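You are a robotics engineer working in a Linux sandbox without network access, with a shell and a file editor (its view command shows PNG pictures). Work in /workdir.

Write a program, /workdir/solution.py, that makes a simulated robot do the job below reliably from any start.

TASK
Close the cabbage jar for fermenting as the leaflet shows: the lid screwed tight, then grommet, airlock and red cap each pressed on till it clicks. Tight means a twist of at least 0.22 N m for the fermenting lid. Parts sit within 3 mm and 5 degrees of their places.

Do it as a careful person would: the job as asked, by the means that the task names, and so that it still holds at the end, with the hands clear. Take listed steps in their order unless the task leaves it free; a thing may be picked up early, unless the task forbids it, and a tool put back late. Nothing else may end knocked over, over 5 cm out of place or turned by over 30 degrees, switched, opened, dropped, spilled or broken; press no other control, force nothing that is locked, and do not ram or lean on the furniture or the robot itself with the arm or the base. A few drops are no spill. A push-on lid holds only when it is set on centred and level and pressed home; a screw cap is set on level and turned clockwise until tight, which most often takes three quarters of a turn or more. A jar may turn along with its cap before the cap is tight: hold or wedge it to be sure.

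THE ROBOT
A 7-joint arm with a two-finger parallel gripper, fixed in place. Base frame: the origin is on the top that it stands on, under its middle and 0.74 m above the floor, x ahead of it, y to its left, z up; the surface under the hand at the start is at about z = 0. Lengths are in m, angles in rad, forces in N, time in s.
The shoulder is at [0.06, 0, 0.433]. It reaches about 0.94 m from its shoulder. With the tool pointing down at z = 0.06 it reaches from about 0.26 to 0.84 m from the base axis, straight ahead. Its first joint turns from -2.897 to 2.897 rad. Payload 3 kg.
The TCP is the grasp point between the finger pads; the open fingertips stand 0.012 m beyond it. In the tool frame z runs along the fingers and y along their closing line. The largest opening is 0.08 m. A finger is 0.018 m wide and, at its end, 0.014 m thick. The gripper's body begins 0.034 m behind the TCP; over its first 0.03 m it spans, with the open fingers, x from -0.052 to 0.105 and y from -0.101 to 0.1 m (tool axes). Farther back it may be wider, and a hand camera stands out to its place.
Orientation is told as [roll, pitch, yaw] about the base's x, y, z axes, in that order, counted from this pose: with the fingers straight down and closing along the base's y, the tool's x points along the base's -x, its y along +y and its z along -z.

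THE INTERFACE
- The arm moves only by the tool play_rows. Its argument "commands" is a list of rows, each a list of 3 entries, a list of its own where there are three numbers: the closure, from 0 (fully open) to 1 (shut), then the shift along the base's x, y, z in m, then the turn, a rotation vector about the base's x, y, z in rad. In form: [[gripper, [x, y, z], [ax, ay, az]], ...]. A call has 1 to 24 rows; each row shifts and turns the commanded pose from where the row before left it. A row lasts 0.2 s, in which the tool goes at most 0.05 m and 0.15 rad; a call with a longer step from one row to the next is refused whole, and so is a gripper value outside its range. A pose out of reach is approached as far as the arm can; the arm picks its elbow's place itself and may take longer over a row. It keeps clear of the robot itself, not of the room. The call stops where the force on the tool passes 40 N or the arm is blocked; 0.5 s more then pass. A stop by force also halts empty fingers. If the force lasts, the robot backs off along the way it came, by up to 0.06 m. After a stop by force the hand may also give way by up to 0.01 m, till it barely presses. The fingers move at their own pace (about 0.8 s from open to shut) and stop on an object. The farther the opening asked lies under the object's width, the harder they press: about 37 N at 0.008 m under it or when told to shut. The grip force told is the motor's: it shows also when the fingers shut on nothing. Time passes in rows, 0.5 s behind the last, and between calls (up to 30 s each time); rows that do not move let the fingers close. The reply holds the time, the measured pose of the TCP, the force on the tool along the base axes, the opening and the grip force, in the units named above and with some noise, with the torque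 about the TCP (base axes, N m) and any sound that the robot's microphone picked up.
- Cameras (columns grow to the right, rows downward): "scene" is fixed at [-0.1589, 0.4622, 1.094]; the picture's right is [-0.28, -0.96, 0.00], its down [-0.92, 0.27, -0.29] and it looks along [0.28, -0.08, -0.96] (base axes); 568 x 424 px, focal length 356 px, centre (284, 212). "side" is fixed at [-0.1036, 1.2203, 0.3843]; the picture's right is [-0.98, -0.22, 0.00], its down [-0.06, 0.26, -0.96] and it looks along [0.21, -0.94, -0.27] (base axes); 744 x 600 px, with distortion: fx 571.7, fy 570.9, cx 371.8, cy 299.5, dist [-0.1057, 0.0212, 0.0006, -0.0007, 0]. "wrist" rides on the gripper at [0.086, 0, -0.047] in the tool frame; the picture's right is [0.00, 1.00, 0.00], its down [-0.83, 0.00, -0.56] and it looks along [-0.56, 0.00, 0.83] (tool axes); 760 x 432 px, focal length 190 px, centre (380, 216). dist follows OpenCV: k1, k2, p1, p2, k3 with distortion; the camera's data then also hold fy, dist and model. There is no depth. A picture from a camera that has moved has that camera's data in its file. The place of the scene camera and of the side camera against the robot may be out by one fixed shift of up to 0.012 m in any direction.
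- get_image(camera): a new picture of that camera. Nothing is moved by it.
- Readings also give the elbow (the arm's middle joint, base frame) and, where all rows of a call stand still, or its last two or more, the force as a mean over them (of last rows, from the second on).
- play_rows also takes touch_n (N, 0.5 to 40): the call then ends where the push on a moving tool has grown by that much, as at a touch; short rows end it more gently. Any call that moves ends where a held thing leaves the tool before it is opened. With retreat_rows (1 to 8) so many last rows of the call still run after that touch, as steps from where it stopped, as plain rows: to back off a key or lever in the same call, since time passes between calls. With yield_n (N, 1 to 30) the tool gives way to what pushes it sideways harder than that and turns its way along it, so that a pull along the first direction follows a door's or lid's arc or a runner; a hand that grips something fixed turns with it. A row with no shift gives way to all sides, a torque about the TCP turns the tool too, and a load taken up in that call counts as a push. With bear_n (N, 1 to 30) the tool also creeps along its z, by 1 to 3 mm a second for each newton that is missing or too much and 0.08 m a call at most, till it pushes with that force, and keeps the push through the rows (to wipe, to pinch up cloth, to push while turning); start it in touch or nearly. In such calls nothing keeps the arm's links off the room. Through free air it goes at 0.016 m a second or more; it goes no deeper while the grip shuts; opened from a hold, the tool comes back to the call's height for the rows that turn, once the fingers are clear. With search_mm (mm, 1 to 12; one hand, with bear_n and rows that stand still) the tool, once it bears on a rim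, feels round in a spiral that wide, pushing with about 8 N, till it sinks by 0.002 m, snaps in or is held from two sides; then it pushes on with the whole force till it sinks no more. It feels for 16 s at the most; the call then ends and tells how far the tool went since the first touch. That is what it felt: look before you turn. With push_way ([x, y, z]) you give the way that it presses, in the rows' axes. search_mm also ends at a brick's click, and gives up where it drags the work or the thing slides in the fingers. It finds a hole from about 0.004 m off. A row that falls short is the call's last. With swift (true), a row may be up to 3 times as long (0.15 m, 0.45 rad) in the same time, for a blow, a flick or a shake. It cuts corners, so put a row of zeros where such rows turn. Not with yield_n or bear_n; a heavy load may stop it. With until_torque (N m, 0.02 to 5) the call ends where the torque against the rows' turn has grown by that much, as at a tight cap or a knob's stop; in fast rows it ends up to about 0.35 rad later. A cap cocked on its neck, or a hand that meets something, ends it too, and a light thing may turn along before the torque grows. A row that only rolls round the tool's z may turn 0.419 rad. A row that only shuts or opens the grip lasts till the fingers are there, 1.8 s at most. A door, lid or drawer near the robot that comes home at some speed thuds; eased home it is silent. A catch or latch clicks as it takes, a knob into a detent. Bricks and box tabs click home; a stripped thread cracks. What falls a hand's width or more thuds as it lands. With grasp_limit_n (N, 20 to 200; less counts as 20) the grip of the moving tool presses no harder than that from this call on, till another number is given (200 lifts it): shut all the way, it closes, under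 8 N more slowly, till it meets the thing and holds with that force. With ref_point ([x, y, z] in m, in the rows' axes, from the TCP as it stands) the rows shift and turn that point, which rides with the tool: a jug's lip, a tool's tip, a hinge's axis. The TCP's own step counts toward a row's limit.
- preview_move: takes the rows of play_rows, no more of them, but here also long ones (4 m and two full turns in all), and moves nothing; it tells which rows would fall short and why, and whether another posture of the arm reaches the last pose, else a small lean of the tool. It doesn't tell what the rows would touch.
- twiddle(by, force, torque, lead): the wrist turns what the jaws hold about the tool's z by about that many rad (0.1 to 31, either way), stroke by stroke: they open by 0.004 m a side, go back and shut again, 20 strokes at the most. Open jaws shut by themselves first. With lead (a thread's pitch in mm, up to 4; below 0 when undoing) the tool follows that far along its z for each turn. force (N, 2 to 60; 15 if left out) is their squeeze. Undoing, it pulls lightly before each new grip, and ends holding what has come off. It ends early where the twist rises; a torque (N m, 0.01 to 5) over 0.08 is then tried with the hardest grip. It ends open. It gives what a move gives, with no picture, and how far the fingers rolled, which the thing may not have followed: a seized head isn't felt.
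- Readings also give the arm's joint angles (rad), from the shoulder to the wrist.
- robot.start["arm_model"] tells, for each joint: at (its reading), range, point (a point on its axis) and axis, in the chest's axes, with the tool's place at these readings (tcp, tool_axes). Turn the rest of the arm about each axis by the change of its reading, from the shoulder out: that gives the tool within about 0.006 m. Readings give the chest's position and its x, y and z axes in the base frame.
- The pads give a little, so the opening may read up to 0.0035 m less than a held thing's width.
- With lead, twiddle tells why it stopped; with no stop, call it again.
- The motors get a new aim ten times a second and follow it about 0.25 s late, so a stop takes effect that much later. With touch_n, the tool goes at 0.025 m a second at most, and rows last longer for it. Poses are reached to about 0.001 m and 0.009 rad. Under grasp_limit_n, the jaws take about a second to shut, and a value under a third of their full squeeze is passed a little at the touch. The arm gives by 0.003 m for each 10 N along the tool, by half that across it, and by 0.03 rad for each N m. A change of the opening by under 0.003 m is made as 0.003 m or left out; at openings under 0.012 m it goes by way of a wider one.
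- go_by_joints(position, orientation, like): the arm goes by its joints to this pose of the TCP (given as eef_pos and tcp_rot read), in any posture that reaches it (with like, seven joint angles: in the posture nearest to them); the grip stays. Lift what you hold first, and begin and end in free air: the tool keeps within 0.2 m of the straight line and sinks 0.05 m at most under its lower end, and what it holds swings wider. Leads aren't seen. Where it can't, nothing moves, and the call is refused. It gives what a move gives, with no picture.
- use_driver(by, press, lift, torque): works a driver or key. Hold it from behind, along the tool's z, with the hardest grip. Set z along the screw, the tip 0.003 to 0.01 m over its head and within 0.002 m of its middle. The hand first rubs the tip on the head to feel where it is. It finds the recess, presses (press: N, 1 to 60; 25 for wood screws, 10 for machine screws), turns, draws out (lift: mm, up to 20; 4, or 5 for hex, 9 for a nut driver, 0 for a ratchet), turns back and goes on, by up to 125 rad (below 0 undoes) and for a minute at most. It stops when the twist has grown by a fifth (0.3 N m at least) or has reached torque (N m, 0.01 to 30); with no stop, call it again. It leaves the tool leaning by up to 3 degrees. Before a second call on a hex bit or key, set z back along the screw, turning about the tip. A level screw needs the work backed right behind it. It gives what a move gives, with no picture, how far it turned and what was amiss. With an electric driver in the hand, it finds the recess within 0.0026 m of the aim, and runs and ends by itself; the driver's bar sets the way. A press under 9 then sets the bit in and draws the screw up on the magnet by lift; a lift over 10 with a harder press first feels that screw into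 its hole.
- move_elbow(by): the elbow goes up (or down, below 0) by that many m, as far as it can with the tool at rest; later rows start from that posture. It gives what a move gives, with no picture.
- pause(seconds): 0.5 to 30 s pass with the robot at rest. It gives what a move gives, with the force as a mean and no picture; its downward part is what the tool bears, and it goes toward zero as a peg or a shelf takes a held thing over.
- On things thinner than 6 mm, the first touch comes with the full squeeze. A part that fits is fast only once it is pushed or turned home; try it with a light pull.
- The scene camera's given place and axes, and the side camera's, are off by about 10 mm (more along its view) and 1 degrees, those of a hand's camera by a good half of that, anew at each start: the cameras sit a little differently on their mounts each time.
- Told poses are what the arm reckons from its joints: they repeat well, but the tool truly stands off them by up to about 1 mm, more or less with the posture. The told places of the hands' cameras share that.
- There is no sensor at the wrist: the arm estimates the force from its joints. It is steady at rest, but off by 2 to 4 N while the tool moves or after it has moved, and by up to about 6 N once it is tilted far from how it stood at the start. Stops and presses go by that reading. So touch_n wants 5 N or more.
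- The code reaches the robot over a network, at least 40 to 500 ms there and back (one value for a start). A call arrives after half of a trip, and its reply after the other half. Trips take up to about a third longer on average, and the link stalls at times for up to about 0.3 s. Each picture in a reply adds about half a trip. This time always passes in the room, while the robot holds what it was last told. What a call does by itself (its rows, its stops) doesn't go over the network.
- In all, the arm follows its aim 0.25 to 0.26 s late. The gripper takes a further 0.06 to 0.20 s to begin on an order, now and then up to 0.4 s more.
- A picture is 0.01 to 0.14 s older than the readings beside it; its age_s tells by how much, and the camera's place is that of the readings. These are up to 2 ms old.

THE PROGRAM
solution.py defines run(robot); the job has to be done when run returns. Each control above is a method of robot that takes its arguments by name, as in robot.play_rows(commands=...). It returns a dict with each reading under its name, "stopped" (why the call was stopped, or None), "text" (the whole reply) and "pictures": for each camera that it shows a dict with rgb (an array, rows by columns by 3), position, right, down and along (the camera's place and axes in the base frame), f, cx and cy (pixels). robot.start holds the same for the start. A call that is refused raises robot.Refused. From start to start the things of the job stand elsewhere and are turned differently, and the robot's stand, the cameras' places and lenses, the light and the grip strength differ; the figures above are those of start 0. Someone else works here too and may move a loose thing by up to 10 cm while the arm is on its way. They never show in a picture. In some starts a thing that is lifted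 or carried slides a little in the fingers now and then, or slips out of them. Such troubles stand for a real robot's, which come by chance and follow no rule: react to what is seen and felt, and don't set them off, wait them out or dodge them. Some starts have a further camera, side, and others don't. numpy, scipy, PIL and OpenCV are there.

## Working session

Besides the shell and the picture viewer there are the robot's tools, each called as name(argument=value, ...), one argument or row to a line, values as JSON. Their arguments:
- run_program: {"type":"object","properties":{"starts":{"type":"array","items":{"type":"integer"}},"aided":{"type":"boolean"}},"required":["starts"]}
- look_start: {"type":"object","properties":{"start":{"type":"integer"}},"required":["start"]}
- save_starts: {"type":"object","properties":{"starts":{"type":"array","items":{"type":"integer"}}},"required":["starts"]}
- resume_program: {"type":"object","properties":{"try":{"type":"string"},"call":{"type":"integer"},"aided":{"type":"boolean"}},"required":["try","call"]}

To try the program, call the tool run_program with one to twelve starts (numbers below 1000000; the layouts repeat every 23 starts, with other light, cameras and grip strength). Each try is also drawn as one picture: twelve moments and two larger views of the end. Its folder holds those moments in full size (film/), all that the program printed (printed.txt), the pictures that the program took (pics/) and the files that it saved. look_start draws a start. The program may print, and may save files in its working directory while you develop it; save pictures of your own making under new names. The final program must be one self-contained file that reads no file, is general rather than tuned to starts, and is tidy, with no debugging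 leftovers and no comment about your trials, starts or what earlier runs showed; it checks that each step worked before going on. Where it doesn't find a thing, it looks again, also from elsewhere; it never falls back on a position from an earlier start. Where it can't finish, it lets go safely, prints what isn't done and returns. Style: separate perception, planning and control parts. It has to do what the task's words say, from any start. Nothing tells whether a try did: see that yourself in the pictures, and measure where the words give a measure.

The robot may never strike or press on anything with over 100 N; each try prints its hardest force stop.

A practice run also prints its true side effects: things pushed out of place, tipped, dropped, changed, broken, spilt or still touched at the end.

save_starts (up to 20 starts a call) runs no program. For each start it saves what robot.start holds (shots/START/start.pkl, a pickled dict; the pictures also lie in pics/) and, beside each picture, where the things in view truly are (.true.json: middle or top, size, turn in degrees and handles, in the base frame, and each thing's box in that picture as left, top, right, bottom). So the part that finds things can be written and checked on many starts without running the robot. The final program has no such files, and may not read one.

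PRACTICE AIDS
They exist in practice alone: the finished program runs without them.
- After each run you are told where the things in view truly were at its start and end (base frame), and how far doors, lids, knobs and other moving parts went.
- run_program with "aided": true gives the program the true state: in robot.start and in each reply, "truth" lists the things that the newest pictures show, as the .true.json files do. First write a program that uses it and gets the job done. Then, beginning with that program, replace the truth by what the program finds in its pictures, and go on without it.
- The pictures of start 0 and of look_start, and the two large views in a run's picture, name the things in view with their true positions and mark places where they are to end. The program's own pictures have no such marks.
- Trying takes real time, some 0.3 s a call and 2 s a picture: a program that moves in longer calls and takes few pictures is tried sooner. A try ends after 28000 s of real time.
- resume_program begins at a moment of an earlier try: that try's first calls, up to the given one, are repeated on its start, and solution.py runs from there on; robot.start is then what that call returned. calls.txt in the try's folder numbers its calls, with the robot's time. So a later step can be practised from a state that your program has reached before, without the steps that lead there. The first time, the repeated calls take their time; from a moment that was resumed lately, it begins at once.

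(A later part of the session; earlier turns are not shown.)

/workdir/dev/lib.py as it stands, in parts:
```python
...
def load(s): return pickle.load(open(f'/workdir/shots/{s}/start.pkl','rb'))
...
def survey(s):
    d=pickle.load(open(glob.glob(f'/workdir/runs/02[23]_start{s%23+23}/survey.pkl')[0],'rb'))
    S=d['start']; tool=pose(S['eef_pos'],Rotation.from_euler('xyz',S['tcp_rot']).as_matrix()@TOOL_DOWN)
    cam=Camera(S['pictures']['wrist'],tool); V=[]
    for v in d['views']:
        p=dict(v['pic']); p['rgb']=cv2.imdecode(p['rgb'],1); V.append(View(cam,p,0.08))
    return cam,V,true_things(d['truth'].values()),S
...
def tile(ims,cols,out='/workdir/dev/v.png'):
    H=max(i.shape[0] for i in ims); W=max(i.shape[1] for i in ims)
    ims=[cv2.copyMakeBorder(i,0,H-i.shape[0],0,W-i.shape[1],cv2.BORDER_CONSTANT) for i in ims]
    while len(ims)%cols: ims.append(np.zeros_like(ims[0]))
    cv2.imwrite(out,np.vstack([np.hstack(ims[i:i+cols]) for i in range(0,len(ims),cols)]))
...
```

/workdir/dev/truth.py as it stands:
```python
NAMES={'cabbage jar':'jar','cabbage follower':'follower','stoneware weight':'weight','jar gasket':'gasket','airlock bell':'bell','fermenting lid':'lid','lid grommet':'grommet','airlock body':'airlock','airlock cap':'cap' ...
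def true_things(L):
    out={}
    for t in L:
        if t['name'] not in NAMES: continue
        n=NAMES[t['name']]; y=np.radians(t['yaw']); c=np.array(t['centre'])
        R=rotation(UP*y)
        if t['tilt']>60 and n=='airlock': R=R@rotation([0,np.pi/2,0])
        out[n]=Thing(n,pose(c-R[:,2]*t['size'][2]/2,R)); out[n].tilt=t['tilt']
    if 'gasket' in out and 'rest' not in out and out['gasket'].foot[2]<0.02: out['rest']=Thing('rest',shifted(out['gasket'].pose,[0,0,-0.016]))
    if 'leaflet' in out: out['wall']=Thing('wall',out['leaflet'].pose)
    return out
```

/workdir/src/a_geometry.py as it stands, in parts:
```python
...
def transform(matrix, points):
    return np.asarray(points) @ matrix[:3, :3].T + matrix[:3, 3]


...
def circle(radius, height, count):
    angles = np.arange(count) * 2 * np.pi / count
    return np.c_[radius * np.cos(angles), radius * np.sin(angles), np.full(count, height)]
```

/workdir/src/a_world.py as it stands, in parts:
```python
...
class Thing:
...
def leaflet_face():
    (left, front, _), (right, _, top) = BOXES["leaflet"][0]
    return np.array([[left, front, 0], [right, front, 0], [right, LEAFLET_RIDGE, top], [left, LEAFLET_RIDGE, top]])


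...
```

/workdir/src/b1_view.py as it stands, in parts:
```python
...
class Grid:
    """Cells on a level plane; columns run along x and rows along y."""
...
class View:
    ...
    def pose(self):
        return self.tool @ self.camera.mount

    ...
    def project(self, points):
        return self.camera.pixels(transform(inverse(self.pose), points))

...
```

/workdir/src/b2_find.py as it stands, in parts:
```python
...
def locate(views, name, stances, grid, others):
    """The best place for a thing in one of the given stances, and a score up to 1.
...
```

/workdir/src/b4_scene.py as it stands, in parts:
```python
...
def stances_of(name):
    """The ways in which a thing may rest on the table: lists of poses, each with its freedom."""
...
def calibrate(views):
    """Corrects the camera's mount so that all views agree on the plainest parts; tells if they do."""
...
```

```bash
cd /workdir && cat src/b3_fit.py src/b4_scene.py dev/t6.py dev/lib.py
```

```text
NO_FREEDOM = np.zeros((0, 6))
SLIDING = np.diag([0.01, 0.01, 0, 0, 0, 0])[:2]
SLIDING_AND_TURNING = np.diag([0.01, 0.01, 0, 0, 0, 0.15])[[0, 1, 5]]
LEANING = np.diag([0.01, 0.01, 0.002, 0.08, 0.08, 0])[:5]
MOUNT_FREEDOM = np.diag([0.006] * 3 + [0.012] * 3)


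def sample(image, pixels):
    return cv2.remap(image, pixels.astype(np.float32), None, cv2.INTER_CUBIC if image.ndim == 3 else cv2.INTER_NEAREST)


def edges_of(name, eye, spacing):
    """Points on a thing's edges and outline as seen from an eye, with their directions, in its own axes."""
    points, directions, segments = [], [], []
    for inner, outer, bottom, top in TUBES.get(name, ()):
        for radius in filter(None, (inner, outer)):
            for height in (bottom, top):
                points.append(circle(radius, height, int(np.clip(2 * np.pi * radius / spacing, 10, 60))))
                directions.append(unit(np.cross(UP, points[-1])))
        for side in (-1, 1):
            angle = np.arctan2(eye[1], eye[0]) + side * np.arccos(min(outer / np.hypot(*eye[:2]), 1))
            segments.append([outer * heading(angle) + UP * height for height in (bottom, top)])
    if name == "leaflet":
        segments = list(zip(leaflet_face(), np.roll(leaflet_face(), 1, axis=0)))
    for box in BOXES.get(name, ()) if name != "leaflet" else ():
        corners = box_corners(box)
        segments += [(a, b) for i, a in enumerate(corners) for b in corners[:i] if np.count_nonzero(a - b) == 1]
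    for a, b in segments:
        count = int(min(np.linalg.norm(b - a) / spacing, 16))
        points.append(a + np.outer((np.arange(count) + 0.5) / max(count, 1), b - a))
        directions.append(np.tile(unit(b - a), (count, 1)))
    return np.vstack(points), np.vstack(directions)


def in_sight(points, eye, things):
    """Which points no thing hides from the eye."""
    rays = points[:, None] + unit(eye - points)[:, None] * np.geomspace(0.0015, 0.3, 26)[:, None]
    rays = np.where(np.linalg.norm(rays - points[:, None], axis=-1, keepdims=True)
                    < np.linalg.norm(eye - points, axis=-1)[:, None, None], rays, eye)
    distances = [stand_distance(rays)] + [thing_distance(rays, replace(thing, doubt=0)) for thing in things]
    return np.min(distances, axis=(0, 2)) > -0.0002


@dataclass
class Match:
    """Edge points of a thing, in its own axes, and the lines on which one picture shows them."""
    view: View
    points: np.ndarray
    normals: np.ndarray
    offsets: np.ndarray
    weights: np.ndarray

    def misses(self, thing_pose):
        return (self.view.project(transform(thing_pose, self.points)) * self.normals).sum(1) - self.offsets


def match_edges(view, thing, others, reach):
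    """Looks across each visible edge of a thing for the nearest strong change of colour."""
    pixel_size = np.linalg.norm(view.eye - thing.middle) / view.camera.lens[0, 0]
    points, directions = edges_of(thing.name, transform(inverse(thing.pose), view.eye), 2.5 * pixel_size)
    placed = transform(thing.pose, points)
    pixels = view.project(placed)
    along = unit(view.project(transform(thing.pose, points + 1e-4 * directions)) - pixels)
    keep = (sample(view.beside_gripper, pixels[None])[0] > 0) & ((placed - view.eye) @ view.pose[:3, 2] > 0.02)
    keep[keep] = in_sight(placed[keep], view.eye, [thing, *others])
    if keep.sum() < 8:
        return None
    points, pixels, along = points[keep], pixels[keep], along[keep]
    normals = along[:, ::-1] * (1, -1)
    spread = float(np.clip(reach / pixel_size, 0.9, 9))
    steps = 0.5 * np.arange(-int(5 * spread) - 3, int(5 * spread) + 4)
    line = pixels[:, None] + steps[:, None] * normals[:, None]
    colours = np.mean([sample(view.rgb, line + aside * along[:, None]) for aside in (-1, 0, 1)], axis=0)
    change = np.gradient(colours, axis=1) / (colours.mean((1, 2), keepdims=True) + 30)
    change = np.linalg.norm(change - 0.5 * change.mean(2, keepdims=True), axis=2)
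    before, middle, after = change[:, :-2], change[:, 1:-1], change[:, 2:]
    appeal = (middle >= np.maximum(before, after)) * middle * np.exp(-(steps[1:-1] / spread) ** 2 / 2)
    best = np.arange(len(points)), appeal.argmax(1)
    found = steps[1:-1][best[1]] + 0.25 * (before - after)[best] / np.minimum((before - 2 * middle + after)[best], -1e-6)
    weights = (appeal[best] > 0) * middle[best] ** 2 / (middle[best] ** 2 + 0.03 ** 2)
    return Match(view, points, normals, (pixels * normals).sum(1) + np.where(weights > 0, found, 0), weights)


def nudged(thing, nudge):
    """A thing shifted and turned about its middle; a nudge is a shift and a rotation vector."""
    motion = pose(thing.middle + nudge[:3], rotation(nudge[3:])) @ pose(-thing.middle)
    return replace(thing, pose=motion @ thing.pose)


def fit(views, things, freedom, others=(), reach=0.005, jointly=False, camera_freedom=NO_FREEDOM):
    """Moves things, and the camera on its mount, until their edges lie on those in the pictures.

    A freedom has one row for each way of moving: a nudge of the size that may be expected.
    Returns the things and, for each, the share of its edges that the pictures confirm.
    """
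    camera, first_correction = views[0].camera, views[0].camera.correction
    split = len(freedom) * (1 if jointly else len(things))

    def apply(amounts):
        nudge = amounts[split:] @ camera_freedom
        camera.correction = first_correction @ pose(nudge[:3], rotation(nudge[3:]))
        rows = np.resize(amounts[:split], (len(things), len(freedom)))
        return [nudged(thing, row @ freedom) for thing, row in zip(things, rows)]

    def misses(amounts):
        return np.concatenate([match.misses(moved[i].pose) for moved in [apply(amounts)] for i, match in matches])

    amounts = np.zeros(split + len(camera_freedom))
    for spread in np.geomspace(reach, 0.0004, 7):
        moved = apply(amounts)
        matches = [(i, match_edges(view, thing, [*others, *moved[:i], *moved[i + 1:]], spread))
                   for i, thing in enumerate(moved) for view in views]
        matches = [(i, match) for i, match in matches if match]
        if not matches:
            return moved, np.zeros(len(things))
        trust = np.concatenate([match.weights * min(1, 25 / len(match.weights)) for _, match in matches])
        slopes = np.array([misses(amounts + step) for step in 0.01 * np.eye(len(amounts))])
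        miss = misses(amounts)
        slopes, step = (slopes - miss) / 0.01, 0 * amounts
        for _ in range(6):
            left = miss + step @ slopes
            scale = max(0.4, np.median(np.abs(left)))
            weighted = slopes * trust / (scale ** 2 + left ** 2 / 2) / (1 + (left / scale / 3) ** 2)
            step = -np.linalg.solve(weighted @ slopes.T + np.eye(len(amounts)), weighted @ miss + amounts)
        amounts = amounts + step
    moved = apply(amounts)
    confirmed = [[np.zeros(1)] for _ in things]
    for i, match in matches:
        confirmed[i].append(match.weights * (np.abs(match.misses(moved[i].pose)) < 1))
    return moved, np.array([np.concatenate(shares).mean() for shares in confirmed])


WHOLE_TABLE = Grid((0.4, 0), 0.95, 0.004)


def stances_of(name):
    """The ways in which a thing may rest on the table: lists of poses, each with its freedom."""
    if name in BOXES:
        angles = np.radians(np.arange(0, 360 if name == "leaflet" else 180, 5))
        return [([pose(axes=rotation(UP * angle)) for angle in angles], SLIDING_AND_TURNING)]
    on_side = [lying(name, angle) for angle in np.radians(np.arange(0, 360, 10))], SLIDING_AND_TURNING
    standing = [pose()], SLIDING
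    return {"airlock": [on_side, ([pose(UP * BLOCK_HOLE_FLOOR)], LEANING)],
            "gasket": [([pose(UP * REST_HEIGHT)], SLIDING), standing],
            "bell": [standing, on_side]}.get(name, [standing])


def find(views, name, grid, others, stances=None):
    """The likeliest pose of a thing within a grid, or None if nothing there looks like it."""
    others = [other for other in others if other.name != "wall"]
    covers = [other for other in others if (name, other.name) not in STANDS_ON]
    found = []
    for poses, freedom in stances or stances_of(name):
        thing, score = locate(views, name, poses, grid, covers)
        if score > 0.15:
            (thing,), (confirmed,) = fit(views, [thing], freedom, others, 0.03 if name == "leaflet" else 0.008)
            found += [(score + confirmed, thing)] * bool(confirmed > 0.2)
    return max(found, key=lambda entry: entry[0])[1] if found else None


def calibrate(views):
    """Corrects the camera's mount so that all views agree on the plainest parts; tells if they do."""
    jar, _ = locate(views, "jar", [pose()], WHOLE_TABLE, [])
    located = [locate(views, name, [pose()], WHOLE_TABLE, [jar]) for name in ("lid", "follower", "cap", "bell")]
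    marks = [thing for thing, score in located if score > 0.3]
    for reach in (0.012, 0.003) if marks else ():
        marks, confirmed = fit(views, marks, SLIDING, [jar], reach, camera_freedom=MOUNT_FREEDOM)
    return bool(marks) and (confirmed > 0.45).sum() >= 2


def read_table(views):
    """Everything that the views show of the job, by name."""
    things = {}
    for name in LOOKS:
        if name == "leaflet":
            grid = Grid((0.4, 0), 0.95, 0.01)
        elif name == "rest" and "gasket" in things:
            grid = Grid(things["gasket"].foot, 0.11, 0.004)
        else:
            grid = WHOLE_TABLE
        thing = find(views, name, grid, things.values())
        if thing:
            things[name] = thing
    if "leaflet" in things:
        things["wall"] = Thing("wall", things["leaflet"].pose)
    return things


from lib import *
for s in map(int,sys.argv[1:]):
    cam,V,W,S=survey(s); t0=time.time(); ok=calibrate(V); F=read_table(V); out=[]
    for n in LOOKS:
        if n not in F: out.append(n+' MISSING'); continue
        t=F[n]; q=fit(V,[t],NO_FREEDOM,[o for o in F.values() if o is not t and o.name!='wall'],0.0004)[1][0]
        e=np.linalg.norm((t.middle-W[n].middle))*1000 if n in W else -1
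        a=''
        if n in W and (n in BOXES or n=='airlock'):
            k=2 if n=='airlock' else 0; a=np.degrees(angle_between(t.pose[:3,k],W[n].pose[:3,k])); a='/%d'%(min(a,180-a) if n in('block','rest') else a)
        out.append('%s %.2f %d%s'%(n[:3],q,e,a))
    print(s,ok,'|'.join(out),'%.0fs'%(time.time()-t0),flush=True)
    pickle.dump({n:t.pose for n,t in F.items()},open(f'cal/W{s}.pkl','wb'))
import pickle,time,json,glob,sys
for f in sorted(glob.glob('/workdir/src/*.py')): exec(compile(open(f).read(),f,'exec'))
exec(open('/workdir/dev/truth.py').read())
def load(s): return pickle.load(open(f'/workdir/shots/{s}/start.pkl','rb'))
def truths(s):
    T={}
    for k in (s%23,s):
      for f in glob.glob(f'/workdir/shots/{k}/pics/*.true.json'):
        for t in json.load(open(f))['things']: T[t['name']]=t
    return true_things(T.values())

def survey(s):
    d=pickle.load(open(glob.glob(f'/workdir/runs/02[23]_start{s%23+23}/survey.pkl')[0],'rb'))
    S=d['start']; tool=pose(S['eef_pos'],Rotation.from_euler('xyz',S['tcp_rot']).as_matrix()@TOOL_DOWN)
    cam=Camera(S['pictures']['wrist'],tool); V=[]
    for v in d['views']:
        p=dict(v['pic']); p['rgb']=cv2.imdecode(p['rgb'],1); V.append(View(cam,p,0.08))
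    return cam,V,true_things(d['truth'].values()),S
def overlay(view,things,half=None,scale=4,centre=None):
    c=view.project(centre if centre is not None else things[0].middle); half=half or 40
    M=np.array([[scale,0,-scale*(c[0]-half)],[0,scale,-scale*(c[1]-half)]])
    im=np.clip(cv2.warpAffine(view.rgb,M,(2*half*scale,)*2,flags=cv2.INTER_CUBIC),0,255).astype(np.uint8)[:,:,::-1].copy()
    for t in things:
        m=match_edges(view,t,[o for o in things if o is not t],0.0004)
        if m is None: continue
        for p,r,w in zip(view.project(transform(t.pose,m.points)),m.misses(t.pose),m.weights):
            cv2.circle(im,tuple((M@[*p,1]*8).round().astype(int)),9,(0,255,255) if abs(r)<1 and w>.3 else (255,0,255),-1,cv2.LINE_AA,3)
    return im
def tile(ims,cols,out='/workdir/dev/v.png'):
    H=max(i.shape[0] for i in ims); W=max(i.shape[1] for i in ims)
    ims=[cv2.copyMakeBorder(i,0,H-i.shape[0],0,W-i.shape[1],cv2.BORDER_CONSTANT) for i in ims]
    while len(ims)%cols: ims.append(np.zeros_like(ims[0]))
    cv2.imwrite(out,np.vstack([np.hstack(ims[i:i+cols]) for i in range(0,len(ims),cols)]))
def closeups(s):
    d=pickle.load(open(f'/workdir/runs/024_start{s}/survey.pkl','rb'))
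    S=d['start']; tool=pose(S['eef_pos'],Rotation.from_euler('xyz',S['tcp_rot']).as_matrix()@TOOL_DOWN)
    cam=Camera(S['pictures']['wrist'],tool); V={}
    for v in d['views']:
        p=dict(v['pic']); p['rgb']=cv2.imdecode(p['rgb'],1); V.setdefault(v['tag'],[]).append(View(cam,p,0.08))
    W=true_things(d['truth'].values()); N=['lid','follower','cap','bell']
    fit(V['far'],[W[n] for n in N],SLIDING,[W['jar']],0.012,camera_freedom=MOUNT_FREEDOM)
    fit(V['far']+V['lid']+V['follower']+V['cap'],[W[n] for n in N],SLIDING,[W['jar']],0.003,camera_freedom=MOUNT_FREEDOM)
    return cam,V,W
```

```bash
cd /workdir && cat src/c_kin.py src/c_plan.py src/c_tasks.py src/d_arm.py
```

```text
# =============================================================================
# Planning
# =============================================================================

class Kinematics:
    """The arm's chain of joints and a cover of spheres for its links."""

    def __init__(self, start):
        model = start["arm_model"]
        chest = pose(start["chest position"], Rotation.from_matrix(np.array(start["chest axes"]).T).as_matrix())
        self.reference = np.array(model["at"])
        self.low, self.high = np.array(model["range"]).T
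        self.points = transform(chest, model["point"])
        self.axes = unit(np.array(model["axis"]) @ chest[:3, :3].T)
        self.tool = chest @ pose(model["tcp"], Rotation.from_matrix(np.array(model["tool_axes"]).T).as_matrix())
        self.shoulder = self.points[0]
        self.cross = np.array([np.cross(np.eye(3), axis) for axis in self.axes])
        self.cover = self._cover_links()

    def _cover_links(self):
        """Spheres (link, centre, radius) around elbow, forearm and wrist."""
        elbow, wrist, tcp = self.points[3], self.points[4], self.tool[:3, 3]
        across_elbow, forearm, across_wrist, along_tool = self.axes[3:]
        spheres = [(3, elbow + s * across_elbow, 0.065) for s in (-0.05, 0.05)]
        spheres += [(4, wrist - s * forearm, 0.062) for s in (0.22, 0.28, 0.34)]
        spheres += [(4, wrist - s * forearm + 0.08 * across_wrist, 0.048) for s in (0, 0.05, 0.10, 0.15)]
        spheres += [(5, wrist + s * across_wrist, 0.055) for s in (0, 0.04)]
        spheres += [(5, tcp - s * along_tool, 0.052) for s in (0.17, 0.21, 0.25)]
        links, centres, radii = zip(*spheres)
        return np.array(links), np.array(centres), np.array(radii)

    def links(self, joints):
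        """For each row of joint angles, how each link has moved from the reference posture."""
        change = np.atleast_2d(joints) - self.reference
        sine, versine = np.sin(change)[..., None, None], 1 - np.cos(change)[..., None, None]
        steps = np.tile(np.eye(4), change.shape + (1, 1))
        steps[..., :3, :3] += sine * self.cross + versine * (self.cross @ self.cross)
        steps[..., :3, 3] = self.points - np.einsum("njab,jb->nja", steps[..., :3, :3], self.points)
        for joint in range(1, 7):
            steps[:, joint] = steps[:, joint - 1] @ steps[:, joint]
        return steps

    def forward(self, joints):
        return self.links(joints)[:, 6] @ self.tool

    def link_spheres(self, joints):
        index, centres, radii = self.cover
        moved = self.links(joints)[:, index]
        return np.einsum("nsab,sb->nsa", moved[..., :3, :3], centres) + moved[..., :3, 3], radii

    def solve(self, goals, seeds, rounds=40, settle=0.0, upright=True):
        """Joint angles for many tool poses at once, and how far each one misses (m).

        With settle, the arm's spare freedom keeps it off its limits and, if upright, its elbow up.
        """
        goals = np.reshape(goals, (-1, 4, 4))
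        low, high = self.low + 0.03, self.high - 0.03
        joints = np.clip(np.broadcast_to(seeds, (len(goals), 7)), low, high)
        for round_ in range(rounds + 1):
            links = self.links(joints)
            tools = links[:, 6] @ self.tool
            turn = rotation_vector(goals[:, :3, :3] @ tools[:, :3, :3].transpose(0, 2, 1))
            error = np.c_[goals[:, :3, 3] - tools[:, :3, 3], 0.25 * turn]
            miss = np.linalg.norm(error, axis=1)
            if round_ == rounds or (not settle and miss.max() < 1e-5):
                return joints, miss
            axes = np.einsum("njab,jb->nja", links[..., :3, :3], self.axes)
            points = np.einsum("njab,jb->nja", links[..., :3, :3], self.points) + links[..., :3, 3]
            jacobian = np.concatenate([np.cross(axes, tools[:, None, :3, 3] - points), 0.25 * axes], 2)
            wish = np.zeros_like(joints)
            if settle and round_ < rounds - 6:
                if upright:
                    wish[:, 2] = -joints[:, 2]
                    wish[:, 4] = -0.2 * joints[:, 4]
                wish += 3 * (np.maximum(low + 0.25 - joints, 0) - np.maximum(joints - high + 0.25, 0))
                wish *= settle
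            step = self._step(jacobian, error, wish, miss)
            free = ~(((joints <= low) & (step < 0)) | ((joints >= high) & (step > 0)))
            if not free.all():
                step = self._step(jacobian * free[..., None], error, wish * free, miss)
            step *= np.minimum(1, 0.4 / np.maximum(np.abs(step).max(1, keepdims=True), 1e-9))
            joints = np.clip(joints + step, low, high)

    @staticmethod
    def _step(jacobian, error, wish, miss):
        damping = (1e-5 + 0.03 * miss)[:, None, None] * np.eye(6)
        rest = error - np.einsum("nje,nj->ne", jacobian, wish)
        weights = np.linalg.solve(jacobian.transpose(0, 2, 1) @ jacobian + damping, rest[..., None])
        return wish + (jacobian @ weights)[..., 0]

    def natural(self, goals):
        """Elbow-up joint angles for many tool poses, and how far each one misses."""
        goals = np.reshape(goals, (-1, 4, 4))
        wrists = goals[:, :3, 3] - 0.2 * goals[:, :3, 2] - self.shoulder
        seeds = np.tile([0.0, 0.3, 0.0, 2.1, 0.0, 0.74, 0.0], (len(goals), 1))
        seeds[:, 0] = np.arctan2(wrists[:, 1], wrists[:, 0])
        seeded = self.forward(seeds)
        for seed, start, goal in zip(seeds, seeded, goals):
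            left = (turn_onto(start[:3, 2], goal[:3, 2]) @ start[:3, :3]).T @ goal[:3, :3]
            middle = (self.low[6] + self.high[6]) / 2
            seed[6] = middle + (np.arctan2(left[1, 0], left[0, 0]) - middle + np.pi) % (2 * np.pi) - np.pi
        return self.solve(goals, seeds, settle=0.3)

    def slack(self, joints):
        """How far the joint nearest to a limit is from it."""
        return np.minimum(joints - self.low, self.high - joints).min(-1)


def hand_spheres():
    """Rows of x, y, z, radius that cover the gripper's body, the camera and the flange."""
    spheres = [(x, y, -0.044, 0.010) for x in (-0.011, 0.011) for y in np.linspace(-0.093, 0.093, 13)]
    spheres += [(0, y, -0.070, 0.030) for y in np.linspace(-0.074, 0.074, 7)]
    spheres += [(x, y, -0.092, 0.018) for x in (-0.015, 0.015) for y in np.linspace(-0.087, 0.087, 7)]
    spheres += [(-0.042, y, z, 0.013) for y in (-0.011, 0.011) for z in (-0.054, -0.077)]
    spheres += [(0.092, 0, -0.057, 0.020), (0.068, 0, -0.073, 0.012), (0.047, 0, -0.085, 0.012)]
    spheres += [(0, y, -0.122, 0.026) for y in (-0.076, 0.076)] + [(0, 0, -0.125, 0.048)]
    return np.array(spheres)


def finger_spheres(opening):
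    spheres = [(x, 0.007, z, 0.007) for x in (-0.003, 0.003) for z in (0.005, -0.005)]
    spheres += [(0, 0.014, -0.017, 0.012), (0, 0.017, -0.028, 0.012)]
    spheres += [(x, y, 0.011, 0.001) for x in (-0.008, 0.008) for y in (0.001, 0.013)]
    return np.array([(x, side * (y + opening / 2), z, r) for x, y, z, r in spheres for side in (-1, 1)])


def part_spheres(name):
    """Small spheres along the rims of a round part, in its own axes."""
    spheres = []
    for _, outer, bottom, top in TUBES[name]:
        size = min(0.004, (top - bottom) / 2)
        for height in np.linspace(bottom + size, top - size, 1 + int((top - bottom) / 0.012)):
            ring = circle(outer - size, height, int(np.clip(outer / 0.003, 4, 24)))
            spheres.append(np.c_[ring, np.full(len(ring), size)])
    return np.vstack(spheres)


@dataclass
class Hand:
    """What the tool sweeps through the room: its opening and what it holds, in tool axes."""
    opening: float
    held: Thing = None


@dataclass
class Move:
    """A tool pose to work at, entered in a straight line from one that lies `back` from it."""
    tool: np.ndarray
    back: np.ndarray
    cost: float = 0.0
    width: float = 0.0
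    joints: np.ndarray = None
    entry_joints: np.ndarray = None
    room: float = 0.0

    @property
    def entry(self):
        return shifted(self.tool, self.back)


class Planner:
    """Finds postures and paths that keep clear of the things on the table and of the stand."""

    TRANSIT_ROOM = 0.025
    SWUNG_POSTURES = [(-0.7, 0.9, 0.9), (0.7, -0.9, -0.9), (0.3, -0.3, 1.8), (-0.3, 0.3, -1.8),
                      (0.0, 0.0, 2.6), (0.0, 0.0, -2.6)]

    def __init__(self, kinematics, things):
        self.arm = kinematics
        self.things = things
        self.body = hand_spheres()
        self.random = np.random.default_rng(0)

    def _distance(self, points, skip=()):
        nearest = stand_distance(points)
        for name, thing in self.things.items():
            if name not in skip:
                nearest = np.minimum(nearest, thing_distance(points, thing))
        return nearest

    def _sweep(self, tools, spheres, skip=(), table_weight=1.0):
        centres = np.einsum("nab,sb->nsa", tools[:, :3, :3], spheres[:, :3]) + tools[:, None, :3, 3]
        shoulder = np.linalg.norm(centres - self.arm.shoulder, axis=-1) - SHOULDER_RADIUS
        around = np.minimum(self._distance(centres, skip), shoulder) - spheres[:, 3]
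        return np.minimum(around, table_weight * (centres[..., 2] - spheres[:, 3])).min(1)

    def tool_room(self, tools, hand, touching=()):
        """Free room around the hand. At work, fingers and load may come near what is in `touching`."""
        tools = np.reshape(tools, (-1, 4, 4))
        fingers = finger_spheres(hand.opening)
        rooms = [self._sweep(tools, self.body, table_weight=1.5),
                 self._sweep(tools, fingers, touching, 4.0) * (2 if touching else 1)]
        if hand.held is not None:
            load = part_spheres(hand.held.name)
            load[:, :3] = transform(hand.held.pose, load[:, :3])
            rooms.append(self._sweep(tools + pose(UP * 0.02 * bool(touching)) - np.eye(4), load, touching))
        return np.min(rooms, axis=0)

    def link_room(self, joints):
        centres, radii = self.arm.link_spheres(joints)
        return (np.minimum(self._distance(centres), centres[..., 2]) - radii).min(1)

    def room(self, joints, hand, touching=()):
        return np.minimum(self.tool_room(self.arm.forward(joints), hand, touching), self.link_room(joints))

    def rank(self, moves, hand, touching=(), least_room=0.003, swing=True):
        """The moves that the arm can make, the best first, each with its posture."""
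        if not moves:
            return []
        tools, backs = np.array([m.tool for m in moves]), np.array([pose(m.back) - np.eye(4) for m in moves])
        rooms = np.min([self.tool_room(tools + s * backs, hand, touching) for s in (0, 0.5, 1)], axis=0)
        index = np.flatnonzero(rooms >= least_room)
        promise = np.array([moves[i].cost for i in index]) + self._tightness(rooms[index])
        index = index[np.argsort(promise)[:400]]
        if not len(index):
            return []
        natural, miss = self.arm.natural(tools[index])
        ranked = self._ranked(moves, index, natural, miss, rooms, least_room)
        if swing and (not ranked or ranked[0].cost > 1.0):
            seeds = np.repeat(natural, len(self.SWUNG_POSTURES), axis=0)
            swings = np.tile(self.SWUNG_POSTURES, (len(index), 1))
            seeds[:, [0, 2, 4]] += swings
            seeds[:, 6] -= swings[:, 2]
            seeds[:, 3] = np.minimum(seeds[:, 3], 2.7)
            index = np.repeat(index, len(self.SWUNG_POSTURES))
            joints, miss = self.arm.solve(tools[index], seeds, settle=0.1, upright=False)
            ranked += self._ranked(moves, index, joints, miss, rooms, least_room)
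        return sorted(ranked, key=lambda move: move.cost)

    @staticmethod
    def _tightness(room):
        return 3 * np.maximum(1 - room / 0.018, 0) ** 2

    def _ranked(self, moves, index, joints, miss, rooms, least_room):
        index, joints = index[miss < 3e-4], joints[miss < 3e-4]
        if not len(index):
            return []
        entries, miss = self.arm.solve([moves[i].entry for i in index], joints, rounds=15)
        room = np.minimum(rooms[index], np.minimum(self.link_room(joints), self.link_room(entries)) - 0.005)
        slack = np.minimum(self.arm.slack(joints), self.arm.slack(entries))
        stretch = np.maximum(1.0 - np.minimum(joints[:, 3], entries[:, 3]), 0)
        cost = (self._tightness(room) + np.maximum(1 - slack / 0.25, 0) ** 2 * 2 + 3 * stretch
                + 0.3 * np.abs(joints[:, 2]) + 0.15 * np.abs(joints[:, 4]))
        good = (miss < 3e-4) & (room >= least_room) & (slack > 0.045) & (np.abs(entries - joints).max(1) < 0.7)
        ranked = [replace(moves[i], cost=moves[i].cost + c, joints=q, entry_joints=e, room=r)
                  for i, c, q, e, r in zip(index[good], cost[good], joints[good], entries[good], room[good])]
        return sorted(ranked, key=lambda move: move.cost)

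    def route(self, start, goal, hand):
        """Postures between which the arm can move joint by joint, or None."""
        ends = np.array([start, goal])
        end_room = self.room(ends, hand)
        end_room = np.minimum(0.7 * end_room, end_room - 0.001)

        def clear(a, b):
            steps = np.linspace(a, b, 2 + int(np.abs(b - a).max() / 0.025))
            away = np.linalg.norm(steps[:, None] - ends, axis=2)
            wanted = np.minimum(self.TRANSIT_ROOM, (end_room + 0.04 * away).min(1))
            return all((self.room(steps[i::4], hand) >= wanted[i::4]).all() for i in range(min(4, len(steps))))

        if clear(start, goal):
            return [goal]
        tools = self.arm.forward(ends)
        for height in np.arange(0.08, 0.45, 0.04):
            raised = [shifted(tool, UP * max(height - tool[2, 3], 0)) for tool in tools]
            path = [start, *self.arm.solve(raised, ends)[0], goal]
            if all(clear(a, b) for a, b in zip(path, path[1:])):
                return self._shortened(path, clear)
        path = self._explore(start, goal, clear)
        return self._shortened(path, clear) if path else None

    def _explore(self, start, goal, clear):
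        """Grows a tree of clear postures from each end until the two meet."""
        trees = [[(start, None)], [(goal, None)]]
        for round_ in range(400):
            grown, other = trees[round_ % 2], trees[1 - round_ % 2]
            aim = start + self.random.uniform() * (goal - start) + self.random.normal(0, 0.5, 7) - [0, 0.3, 0, 0.3, 0, 0, 0]
            aim = np.clip(aim, self.arm.low + 0.1, self.arm.high - 0.1)
            near = min(grown, key=lambda node: np.linalg.norm(node[0] - aim))
            step = near[0] + (aim - near[0]) * min(1, 0.5 / np.linalg.norm(aim - near[0]))
            if not clear(near[0], step):
                continue
            grown.append((step, near))
            across = min(other, key=lambda node: np.linalg.norm(node[0] - step))
            if clear(step, across[0]):
                halves = []
                for node in (grown[-1], across):
                    halves.append([])
                    while node:
                        halves[-1].append(node[0])
                        node = node[1]
                path = halves[0][::-1] + halves[1]
                return path[::-1] if round_ % 2 else path
        return None

    @staticmethod
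    def _shortened(path, clear):
        short, at = [], 0
        while at < len(path) - 1:
            at = next(i for i in range(len(path) - 1, at, -1) if i == at + 1 or clear(path[at], path[i]))
            short.append(path[at])
        return short


# How an upright part is gripped: width across, height of the TCP over its lower end, spare opening.
GRIP = {"follower": (0.0155, 0.037, 0.022), "weight": (0.040, 0.029, 0.020), "gasket": (0.008, 0.007, 0.016),
        "lid": (0.038, 0.037, 0.022), "grommet": (0.025, 0.021, 0.018), "airlock": (0.036, 0.068, 0.020),
        "bell": (0.021, 0.038, 0.018), "cap": (0.042, 0.015, 0.018)}
GASKET_MIDLINE = 0.0685


def leaning_tool(position, azimuth, lean=0.0, roll=0.0):
    """The tool pointing down, its camera behind it when facing the azimuth.

    With lean the fingertips swing forward about the closing line; with roll they swing sideways.
    """
    axes = rotation(UP * azimuth) @ rotation([roll, 0, 0]) @ rotation([0, -lean, 0]) @ TOOL_DOWN
    return pose(position, axes)


def fingertip_rise(lean):
    """How much higher than a straight TCP a leaning one must be for its fingertips to stay as high."""
    return 0.012 * (np.cos(lean) - 1) + 0.009 * abs(np.sin(lean))


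def grips_from_above(thing, leans, bearing, back=0.035):
    """Ways to take an upright part by its sides, or the gasket by its wall."""
    moves = []
    for azimuth in bearing + np.radians(np.arange(-180, 180, 10)):
        for lean in leans:
            position = thing.foot + thing.axis * (GRIP[thing.name][1] + fingertip_rise(lean))
            sides = (-1, 1) if thing.name == "gasket" else (0,)
            for side in sides:
                tool = leaning_tool(position + side * GASKET_MIDLINE * heading(azimuth + np.pi / 2), azimuth, lean)
                cost = 2 * abs(lean) + 0.1 * (1 - np.cos(azimuth - bearing))
                moves.append(Move(tool, -back * tool[:3, 2], cost))
    return moves


def grips_across(thing, along, leans, rolls=(0.0,)):
    """Ways to take a part that lies on its side; a positive lean points the fingers toward its foot."""
    moves = []
    direction = np.arctan2(thing.axis[1], thing.axis[0])
    for lean in leans:
        for roll in rolls:
            for facing in (1, -1):
                position = thing.foot + thing.axis * along
                tool = leaning_tool(position, direction + (np.pi if facing > 0 else 0), facing * lean, roll)
                moves.append(Move(tool, -0.04 * tool[:3, 2], 3 * abs(roll)))
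    return moves


def settings(held, target, back):
    """Tool poses that put a held part at a target pose, turned any way about the target's axis."""
    return [Move(spun(target, angle) @ inverse(held.pose), back) for angle in np.radians(np.arange(0, 360, 10))]


# =============================================================================
# Control
# =============================================================================

class Setback(Exception):
    """A step did not go as planned; the job looks again and retries it."""


class Arm:
    """Moves the robot and keeps its newest readings."""

    FULL_OPENING = 0.08

    def __init__(self, robot):
        self.robot = robot
        self.reply = robot.start
        self.closure = 1 - robot.start["gripper_width"] / self.FULL_OPENING
        self.clicks = 0

    @property
    def tool(self):
        return pose(self.reply["eef_pos"], Rotation.from_euler("xyz", self.reply["tcp_rot"]).as_matrix() @ TOOL_DOWN)

    @property
    def joints(self):
        return np.array(self.reply["joint angles"])

    @property
    def opening(self):
        return self.reply["gripper_width"]

    def _note(self, reply):
        self.reply = reply
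        self.clicks += any(sound in str(reply.get("heard", "")) for sound in ("snap", "click"))
        return reply["stopped"]

    def play(self, steps, **options):
        """Plays (shift, turn) steps and tells why they were stopped, if they were."""
        rows = [[float(np.clip(self.closure, 0, 1)), list(map(float, shift)), list(map(float, turn))]
                for shift, turn in steps]
        for first in range(0, len(rows), 24):
            if self._note(self.robot.play_rows(commands=rows[first:first + 24], **options)):
                break
        return self.reply["stopped"]

    def hold(self, rows=1, **options):
        return self.play([(np.zeros(3), np.zeros(3))] * rows, **options)

    def line(self, goal, step=0.01, **options):
        shift, turn = pose_gap(self.tool, goal)
        count = int(max(1, np.ceil(np.linalg.norm(shift) / step), np.ceil(np.linalg.norm(turn) / 0.08)))
        return self.play([(shift / count, turn / count)] * count, **options)

    def settle(self, goal, within=0.0004):
        """Small corrections until the tool stands at the goal."""
        for _ in range(4):
            shift, turn = pose_gap(self.tool, goal)
            if np.linalg.norm(shift) < within and np.linalg.norm(turn) < 0.008:
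                return
            if self.line(goal, step=0.006):
                raise Setback("the hand met something")

    def swing(self, joints, tool):
        """Goes joint by joint to a posture, in which the tool stands at the given pose."""
        angles = Rotation.from_matrix(tool[:3, :3] @ TOOL_DOWN).as_euler("xyz")
        try:
            reply = self.robot.go_by_joints(position=tool[:3, 3].tolist(), orientation=angles.tolist(),
                                            like=np.asarray(joints).tolist())
        except self.robot.Refused as refusal:
            raise Setback(f"the arm refused a posture ({refusal})")
        if self._note(reply):
            raise Setback(f"the arm was stopped on its way ({reply['stopped']})")

    def open_to(self, width):
        self.closure = 1 - min(width, self.FULL_OPENING) / self.FULL_OPENING
        self.hold()

    def shut(self):
        self.closure = 1.0
        self.hold()

    def picture(self, camera):
        return self.robot.get_image(camera=camera)["pictures"][camera]
```

```bash
cd /workdir && cat dev/ph2.py dev/truth.py dev/feas.py dev/mk.sh; sed -i 's/q=fit(V,\[t\],NO_FREEDOM/q=fit(V,[t],SLIDING/' dev/t6.py; cd dev; export OMP_NUM_THREADS=1; (python3 t6.py 0 1 2 3 4 5 6 7 8 9 10 11 > o1.txt 2>&1 &) ; timeout 560 python3 t6.py 12 13 14 15 16 17 18 19 20 21 22 > o2.txt 2>&1; sleep 15; cat o1.txt o2.txt
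```

```text
import pickle
class J:
    def __init__(s,robot):
        s.r=robot; s.a=Arm(robot); s.K=Kinematics(robot.start); s.W={}; s.P=Planner(s.K,s.W); s.held=None; s.raw={}; s.k=0
        s.see('scene')
    def see(s,cam='wrist',name=None):
        o=s.r.get_image(camera=cam); 
        for t in o['truth']: s.raw[NAMES.get(t['name'])]=t
        s.W.update(true_things(o['truth']))
        if s.held: s.W.pop(s.held.name,None)
        if name: pickle.dump(dict(pic=o['pictures'][cam],last={k:v for k,v in s.a.reply.items() if k!='pictures'},truth=dict(s.raw),held=s.held and s.held.pose),open(f'{name}.pkl','wb'))
    def tr(s,*ns):
        for n in ns: t=s.raw[n]; print('   truth',n,t['centre'],t['yaw'],t['tilt'],t['foot_top_z'])
    def st(s,tag=''):
        o=s.a.reply; std=('stopped','text','clock','eef_pos','tcp_rot','contact_force','wrist_torque','gripper_width','finger_force','joint angles','elbow','chest position','chest axes','truth','pictures','stops so far',"joints allow a turn about the tool's z of",'arm_model')
        print(tag,'t',o['clock'],o['eef_pos'],'F',o['contact_force'],'w',o['gripper_width'],'ff',o['finger_force'],(o['stopped'] or '')[11:50],{k:v for k,v in o.items() if k not in std and not k.startswith('stopped')})
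    def travel(s,m):
        path=s.P.route(s.a.joints,m.entry_joints,Hand(s.a.opening,s.held))
        for q in path:
            q0=s.a.joints; n=int(np.ceil(np.abs(q-q0).max()/1.0))
            for i in range(1,n+1):
                qq=q0+(q-q0)*i/n; s.a.swing(qq,s.K.forward(qq)[0])
        print('  travel',len(path),np.round(s.a.joints-m.entry_joints,2),'cost %.1f room %.3f'%(m.cost,m.room))
        s.a.settle(m.entry,0.001)
    def take(s,n,moves=None,width=None):
        t=s.W[n]; hand=Hand(GRIP[n][0]+GRIP[n][2]); b=np.arctan2(t.foot[1],t.foot[0]-.06)
        s.a.open_to(hand.opening)
        while True:
            t=s.W[n]; m=s.P.rank(moves(t) if moves else grips_from_above(t,[0],b),hand,(n,))[0]
            s.travel(m); s.see(name=n+'_pre'); s.see('scene')
            if np.linalg.norm(s.W[n].foot-t.foot)<0.002: break
            print('MOVED',n,t.foot,s.W[n].foot)
        s.a.line(m.tool,step=0.004,touch_n=8); s.st(n+' down'); s.a.settle(m.tool); s.see(name=n+'_at')
        (s.a.open_to(width) if width else s.a.shut()); s.st('shut'); s.held=Thing(n,inverse(s.a.tool)@t.pose); del s.W[n]
        s.a.line(shifted(s.a.tool,UP*0.025)); s.see(name=n+'_held'); s.tr(n); print('   expect',np.round(Thing(n,s.a.tool@s.held.pose).middle,4))
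    def hover(s,n,z,touching,back=0.03):
        c=s.W['jar'].foot; m=s.P.rank(settings(s.held,pose([c[0],c[1],z]),UP*back),Hand(s.a.opening,s.held),touching)[0]
        s.travel(m); s.see(name=n+'_hover'); s.tr(n); return m
    def release(s,n,spare=0.012,up=0.04):
        s.a.open_to(s.a.opening+spare); s.held=None; s.a.line(shifted(s.a.tool,-s.a.tool[:3,2]*up)); s.see(name=n+'_done'); s.tr(n)
NAMES={'cabbage jar':'jar','cabbage follower':'follower','stoneware weight':'weight','jar gasket':'gasket','airlock bell':'bell','fermenting lid':'lid','lid grommet':'grommet','airlock body':'airlock','airlock cap':'cap','sauerkraut leaflet':'leaflet','airlock block':'block','gasket rest':'rest'}
def true_things(L):
    out={}
    for t in L:
        if t['name'] not in NAMES: continue
        n=NAMES[t['name']]; y=np.radians(t['yaw']); c=np.array(t['centre'])
        R=rotation(UP*y)
        if t['tilt']>60 and n=='airlock': R=R@rotation([0,np.pi/2,0])
        out[n]=Thing(n,pose(c-R[:,2]*t['size'][2]/2,R)); out[n].tilt=t['tilt']
    if 'gasket' in out and 'rest' not in out and out['gasket'].foot[2]<0.02: out['rest']=Thing('rest',shifted(out['gasket'].pose,[0,0,-0.016]))
    if 'leaflet' in out: out['wall']=Thing('wall',out['leaflet'].pose)
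    return out
from lib import *
for s in range(23):
    K=Kinematics(load(s)); W=truths(s); P=Planner(K,W); out=[]; t0=time.time()
    J=W['jar'].foot
    for n in ORDER:
        t=W[n]; hand=Hand(GRIP[n][0]+GRIP[n][2]); b=np.arctan2(t.foot[1],t.foot[0]-.06)
        if abs(t.axis[2])>.9:
            r=P.rank(grips_from_above(t,[0],b),hand,(n,)); tag=''
            if not r or r[0].cost>2.5:
                r2=P.rank(grips_from_above(t,np.radians([-40,-30,-20,-10,10,20,30,40]),b),hand,(n,))
                tag=('*%.1f'%r[0].cost if r else '')+('L%d'%round(np.degrees(angle_between(r2[0].tool[:3,2],-UP))) if r2 else 'NONE'); r=r2
            if tag or r[0].cost>1: out.append(f'{n}:{tag}'+(f'({r[0].cost:.1f},{r[0].room*1000:.0f})' if r else ''))
        else:
            o=''
            for lean in (-40,-20,0,15,30,45):
                r=P.rank(grips_across(t,0.058,[np.radians(lean)],np.radians([-20,-10,0,10,20])),hand,(n,))
                if r:
                    held=Thing(n,inverse(r[0].tool)@t.pose); del W[n]
                    p=P.rank(settings(held,pose(J+UP*SEAT[n]),UP*0.035),Hand(0.036,held),('grommet','lid','jar')); W[n]=t
                    o+=f' {lean}:{r[0].cost:.1f}/'+(f'{p[0].cost:.1f}' if p else '-')
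            out.append('air['+o+']')
        W[n]=Thing(n,pose(J+UP*SEAT[n]))
    print(s,' '.join(out),f'{time.time()-t0:.0f}s')
#!/bin/bash
# build an aided test: src + helpers + stdin
cd /workdir; { cat src/*.py dev/truth.py dev/ph2.py; cat; } > solution.py
0 True leaflet MISSING|jar 0.62 0|lid 0.80 0|fol 0.79 0|cap 0.89 0|bel 0.90 0|gas 0.88 0|res 0.80 0/0|blo 0.84 0/0|wei 0.76 1|air 0.80 1/0|gro 0.79 0 16s
1 True lea 0.77 2/0|jar 0.57 1|lid 0.77 0|fol 0.76 1|cap 0.90 1|bel 0.89 1|gas 0.85 1|res 0.79 2/0|blo 0.77 1/0|wei 0.76 1|air 0.71 0/0|gro 0.79 0 18s
2 True lea 0.32 -1|jar 0.54 0|lid 0.81 0|fol 0.75 0|cap 0.88 0|bel 0.90 1|gas 0.86 1|res 0.75 0/0|blo 0.73 1/0|wei 0.61 0|air 0.72 18/179|gro 0.79 0 18s
3 True lea 0.71 2/0|jar 0.60 0|lid 0.75 0|fol 0.77 0|cap 0.90 0|bel 0.86 0|gas 0.85 1|res 0.76 0/0|blo 0.77 0/0|wei 0.70 0|air 0.78 0/0|gro 0.77 0 19s
4 True leaflet MISSING|jar 0.30 10|lid 0.79 1|fol 0.75 1|cap 0.91 1|bel 0.85 1|gas 0.86 0|res 0.76 0/0|blo 0.77 0/0|wei 0.69 0|air 0.82 1/0|gro 0.79 1 19s
5 True lea 0.65 3/0|jar 0.48 0|lid 0.67 0|fol 0.76 0|cap 0.82 0|bel 0.87 0|gas 0.72 0|res 0.60 0/0|blo 0.73 1/0|wei 0.63 1|air 0.76 0/90|gro 0.65 0 20s
6 True lea 0.23 39/10|jar 0.65 2|lid 0.79 2|fol 0.79 1|cap 0.92 1|bel 0.89 1|gas 0.83 2|res 0.80 2/0|blo 0.81 1/0|wei 0.72 1|air 0.78 1/0|gro 0.80 1 19s
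7 True leaflet MISSING|jar 0.57 1|lid 0.74 0|fol 0.74 0|cap 0.89 0|bel 0.88 0|gas 0.85 1|res 0.75 1/0|blo 0.75 0/0|wei 0.73 0|air 0.73 0/1|gro 0.76 0 18s
8 True leaflet MISSING|jar 0.49 1|lid 0.76 1|fol 0.69 1|cap 0.88 0|bel 0.87 1|gas 0.80 1|res 0.74 1/0|blo 0.79 1/0|wei 0.69 1|air 0.78 0/0|gro 0.77 1 18s
9 True lea 0.70 3/0|jar 0.51 0|lid 0.77 0|fol 0.79 0|cap 0.88 0|bel 0.91 0|gas 0.81 0|res 0.73 1/0|blo 0.73 0/0|wei 0.70 0|air 0.74 0/3|gro 0.71 0 19s
10 True lea 0.34 -1|jar 0.63 0|lid 0.84 0|fol 0.82 1|cap 0.90 0|bel 0.91 0|gas 0.81 1|res 0.78 1/0|blo 0.80 0/0|wei 0.68 2|air 0.75 0/0|gro 0.84 1 19s
11 True lea 0.71 1/0|jar 0.61 1|lid 0.77 1|fol 0.72 1|cap 0.88 1|bel 0.92 1|gas 0.82 1|res 0.75 1/0|blo 0.79 1/0|wei 0.73 2|air 0.75 0/0|gro 0.75 1 19s
12 True lea 0.76 2/0|jar 0.63 0|lid 0.78 0|fol 0.78 0|cap 0.91 0|bel 0.87 0|gas 0.83 0|res 0.75 1/0|blo 0.81 0/0|wei 0.77 0|air 0.76 0/0|gro 0.79 0 18s
13 True lea 0.75 3/0|jar 0.58 1|lid 0.79 1|fol 0.74 1|cap 0.91 1|bel 0.88 1|gas 0.84 2|res 0.77 3/0|blo 0.81 2/0|wei 0.71 1|air 0.79 2/0|gro 0.80 2 18s
14 True lea 0.65 2/0|jar 0.45 0|lid 0.71 0|fol 0.74 0|cap 0.84 0|bel 0.86 0|gas 0.71 1|res 0.66 2/0|blo 0.70 0/0|wei 0.60 1|air 0.61 0/0|gro 0.67 0 19s
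15 True lea 0.70 2/0|jar 0.47 0|lid 0.71 1|fol 0.73 0|cap 0.86 0|bel 0.88 0|gas 0.72 0|res 0.66 0/0|blo 0.75 1/0|wei 0.65 0|air 0.73 0/0|gro 0.70 0 20s
16 True lea 0.37 69/0|jar 0.59 1|lid 0.79 1|fol 0.75 1|cap 0.28 1045|bel 0.90 1|gas 0.85 1|res 0.77 0/0|blo 0.73 0/0|wei 0.68 1|air 0.78 1/89|gro 0.74 1 19s
17 True lea 0.74 -1|jar 0.51 6|lid 0.77 0|fol 0.76 1|cap 0.86 0|bel 0.88 0|gas 0.78 1|res 0.69 2/0|blo 0.73 1/0|wei 0.54 2|air 0.74 0/89|gro 0.73 1 19s
18 True lea 0.38 65/4|jar 0.58 1|lid 0.81 1|fol 0.77 0|cap 0.89 1|bel 0.83 1|gas 0.85 1|res 0.81 1/0|blo 0.77 1/0|wei 0.76 0|air 0.70 1/0|gro 0.79 1 20s
19 True lea 0.69 1/0|jar 0.55 0|lid 0.76 1|fol 0.78 0|cap 0.86 1|bel 0.89 0|gas 0.86 1|res 0.77 0/0|blo 0.75 1/0|wei 0.66 0|air 0.76 0/90|gro 0.77 1 19s
20 True lea 0.72 0/0|jar 0.44 0|lid 0.66 0|fol 0.72 0|cap 0.82 0|bel 0.89 1|gas 0.77 0|res 0.65 0/0|blo 0.67 0/0|wei 0.56 0|air 0.63 0/0|gro 0.63 0 18s
21 True lea 0.73 2/0|jar 0.54 0|lid 0.78 1|fol 0.81 1|cap 0.87 0|bel 0.89 1|gas 0.83 2|res 0.75 2/0|blo 0.81 0/0|wei 0.73 1|air 0.83 1/0|gro 0.77 0 18s
22 True lea 0.67 3/0|jar 0.48 2|lid 0.73 1|fol 0.78 1|cap 0.86 0|bel 0.87 0|gas 0.76 2|res 0.67 2/0|blo 0.65 1/0|wei 0.63 1|air 0.62 1/1|gro 0.73 1 19s
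```

```bash
cd /workdir/dev && cat > t7.py <<'E'
from lib import *
ims=[]
for s in map(int,sys.argv[1:]):
    cam,V,W,S=survey(s); calibrate(V)
    F={n:Thing(n,p) for n,p in pickle.load(open(f'cal/W{s}.pkl','rb')).items()}
    L=W.get('leaflet'); print(s,L and (np.round(L.foot,3),np.round(L.pose[:3,1],2)),'found',F.get('leaflet') and np.round(F['leaflet'].foot,3))
    t,sc=locate(V,'leaflet',stances_of('leaflet')[0][0],Grid((0.4,0),0.95,0.01),[]); print('  locate',np.round(t.foot,3),np.round(t.pose[:3,1],2),sc)
    for v in V[:5]+V[6:7]:
        im=np.clip(v.rgb,0,255).astype(np.uint8)[:,:,::-1].copy()
        for th,c in((L,(0,255,0)),(t,(0,0,255))):
            if th is None: continue
            P=transform(th.pose,leaflet_face())
            pts=np.vstack([np.linspace(P[i],P[(i+1)%4],40) for i in range(4)]); ok=(pts-v.eye)@v.pose[:3,2]>0.03
            for p in v.project(pts[ok]): cv2.circle(im,tuple(p.round().astype(int)),2,c,-1)
        ims.append(cv2.resize(im,None,fx=.42,fy=.42,interpolation=cv2.INTER_AREA))
tile(ims,6)
E
python3 t7.py 0 4 7 8 2 6 10 16 18
```

```text
0 (array([0.585, 0.156, 0.001]), array([1.  , 0.05, 0.  ])) found None
  locate [0.53 0.14 0.  ] [0.97 0.26 0.  ] 0.25818365812301636
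4 (array([ 0.644, -0.053,  0.001]), array([1.  , 0.02, 0.  ])) found None
  locate [ 0.63 -0.24  0.  ] [0.77 0.64 0.  ] 0.2511149048805237
7 (array([0.818, 0.057, 0.001]), array([0.69, 0.72, 0.  ])) found None
  locate [0.76 0.01 0.  ] [0.71 0.71 0.  ] 0.25754237174987793
8 (array([ 0.65 , -0.129,  0.001]), array([ 0.99, -0.1 ,  0.  ])) found None
  locate [ 0.58 -0.11  0.  ] [ 0.98 -0.17  0.  ] 0.23804575204849243
2 None found [ 0.861 -0.044  0.   ]
  locate [ 0.85 -0.04  0.  ] [0.64 0.77 0.  ] 0.20965561270713806
6 (array([0.614, 0.205, 0.001]), array([ 1.  , -0.05,  0.  ])) found [0.575 0.206 0.   ]
  locate [0.55 0.19 0.  ] [0.98 0.17 0.  ] 0.2099197506904602
10 None found [0.782 0.245 0.   ]
  locate [0.77 0.24 0.  ] [0.09 1.   0.  ] 0.18960478901863098
16 (array([ 0.642, -0.543,  0.001]), array([1., 0., 0.])) found [ 0.574 -0.531  0.   ]
  locate [ 0.56 -0.53  0.  ] [ 1.   -0.09  0.  ] 0.1944109946489334
18 (array([ 0.399, -0.51 ,  0.001]), array([ 0.77, -0.64,  0.  ])) found [ 0.358 -0.458  0.   ]
  locate [ 0.35 -0.45  0.  ] [ 0.71 -0.71  0.  ] 0.2607285678386688
```

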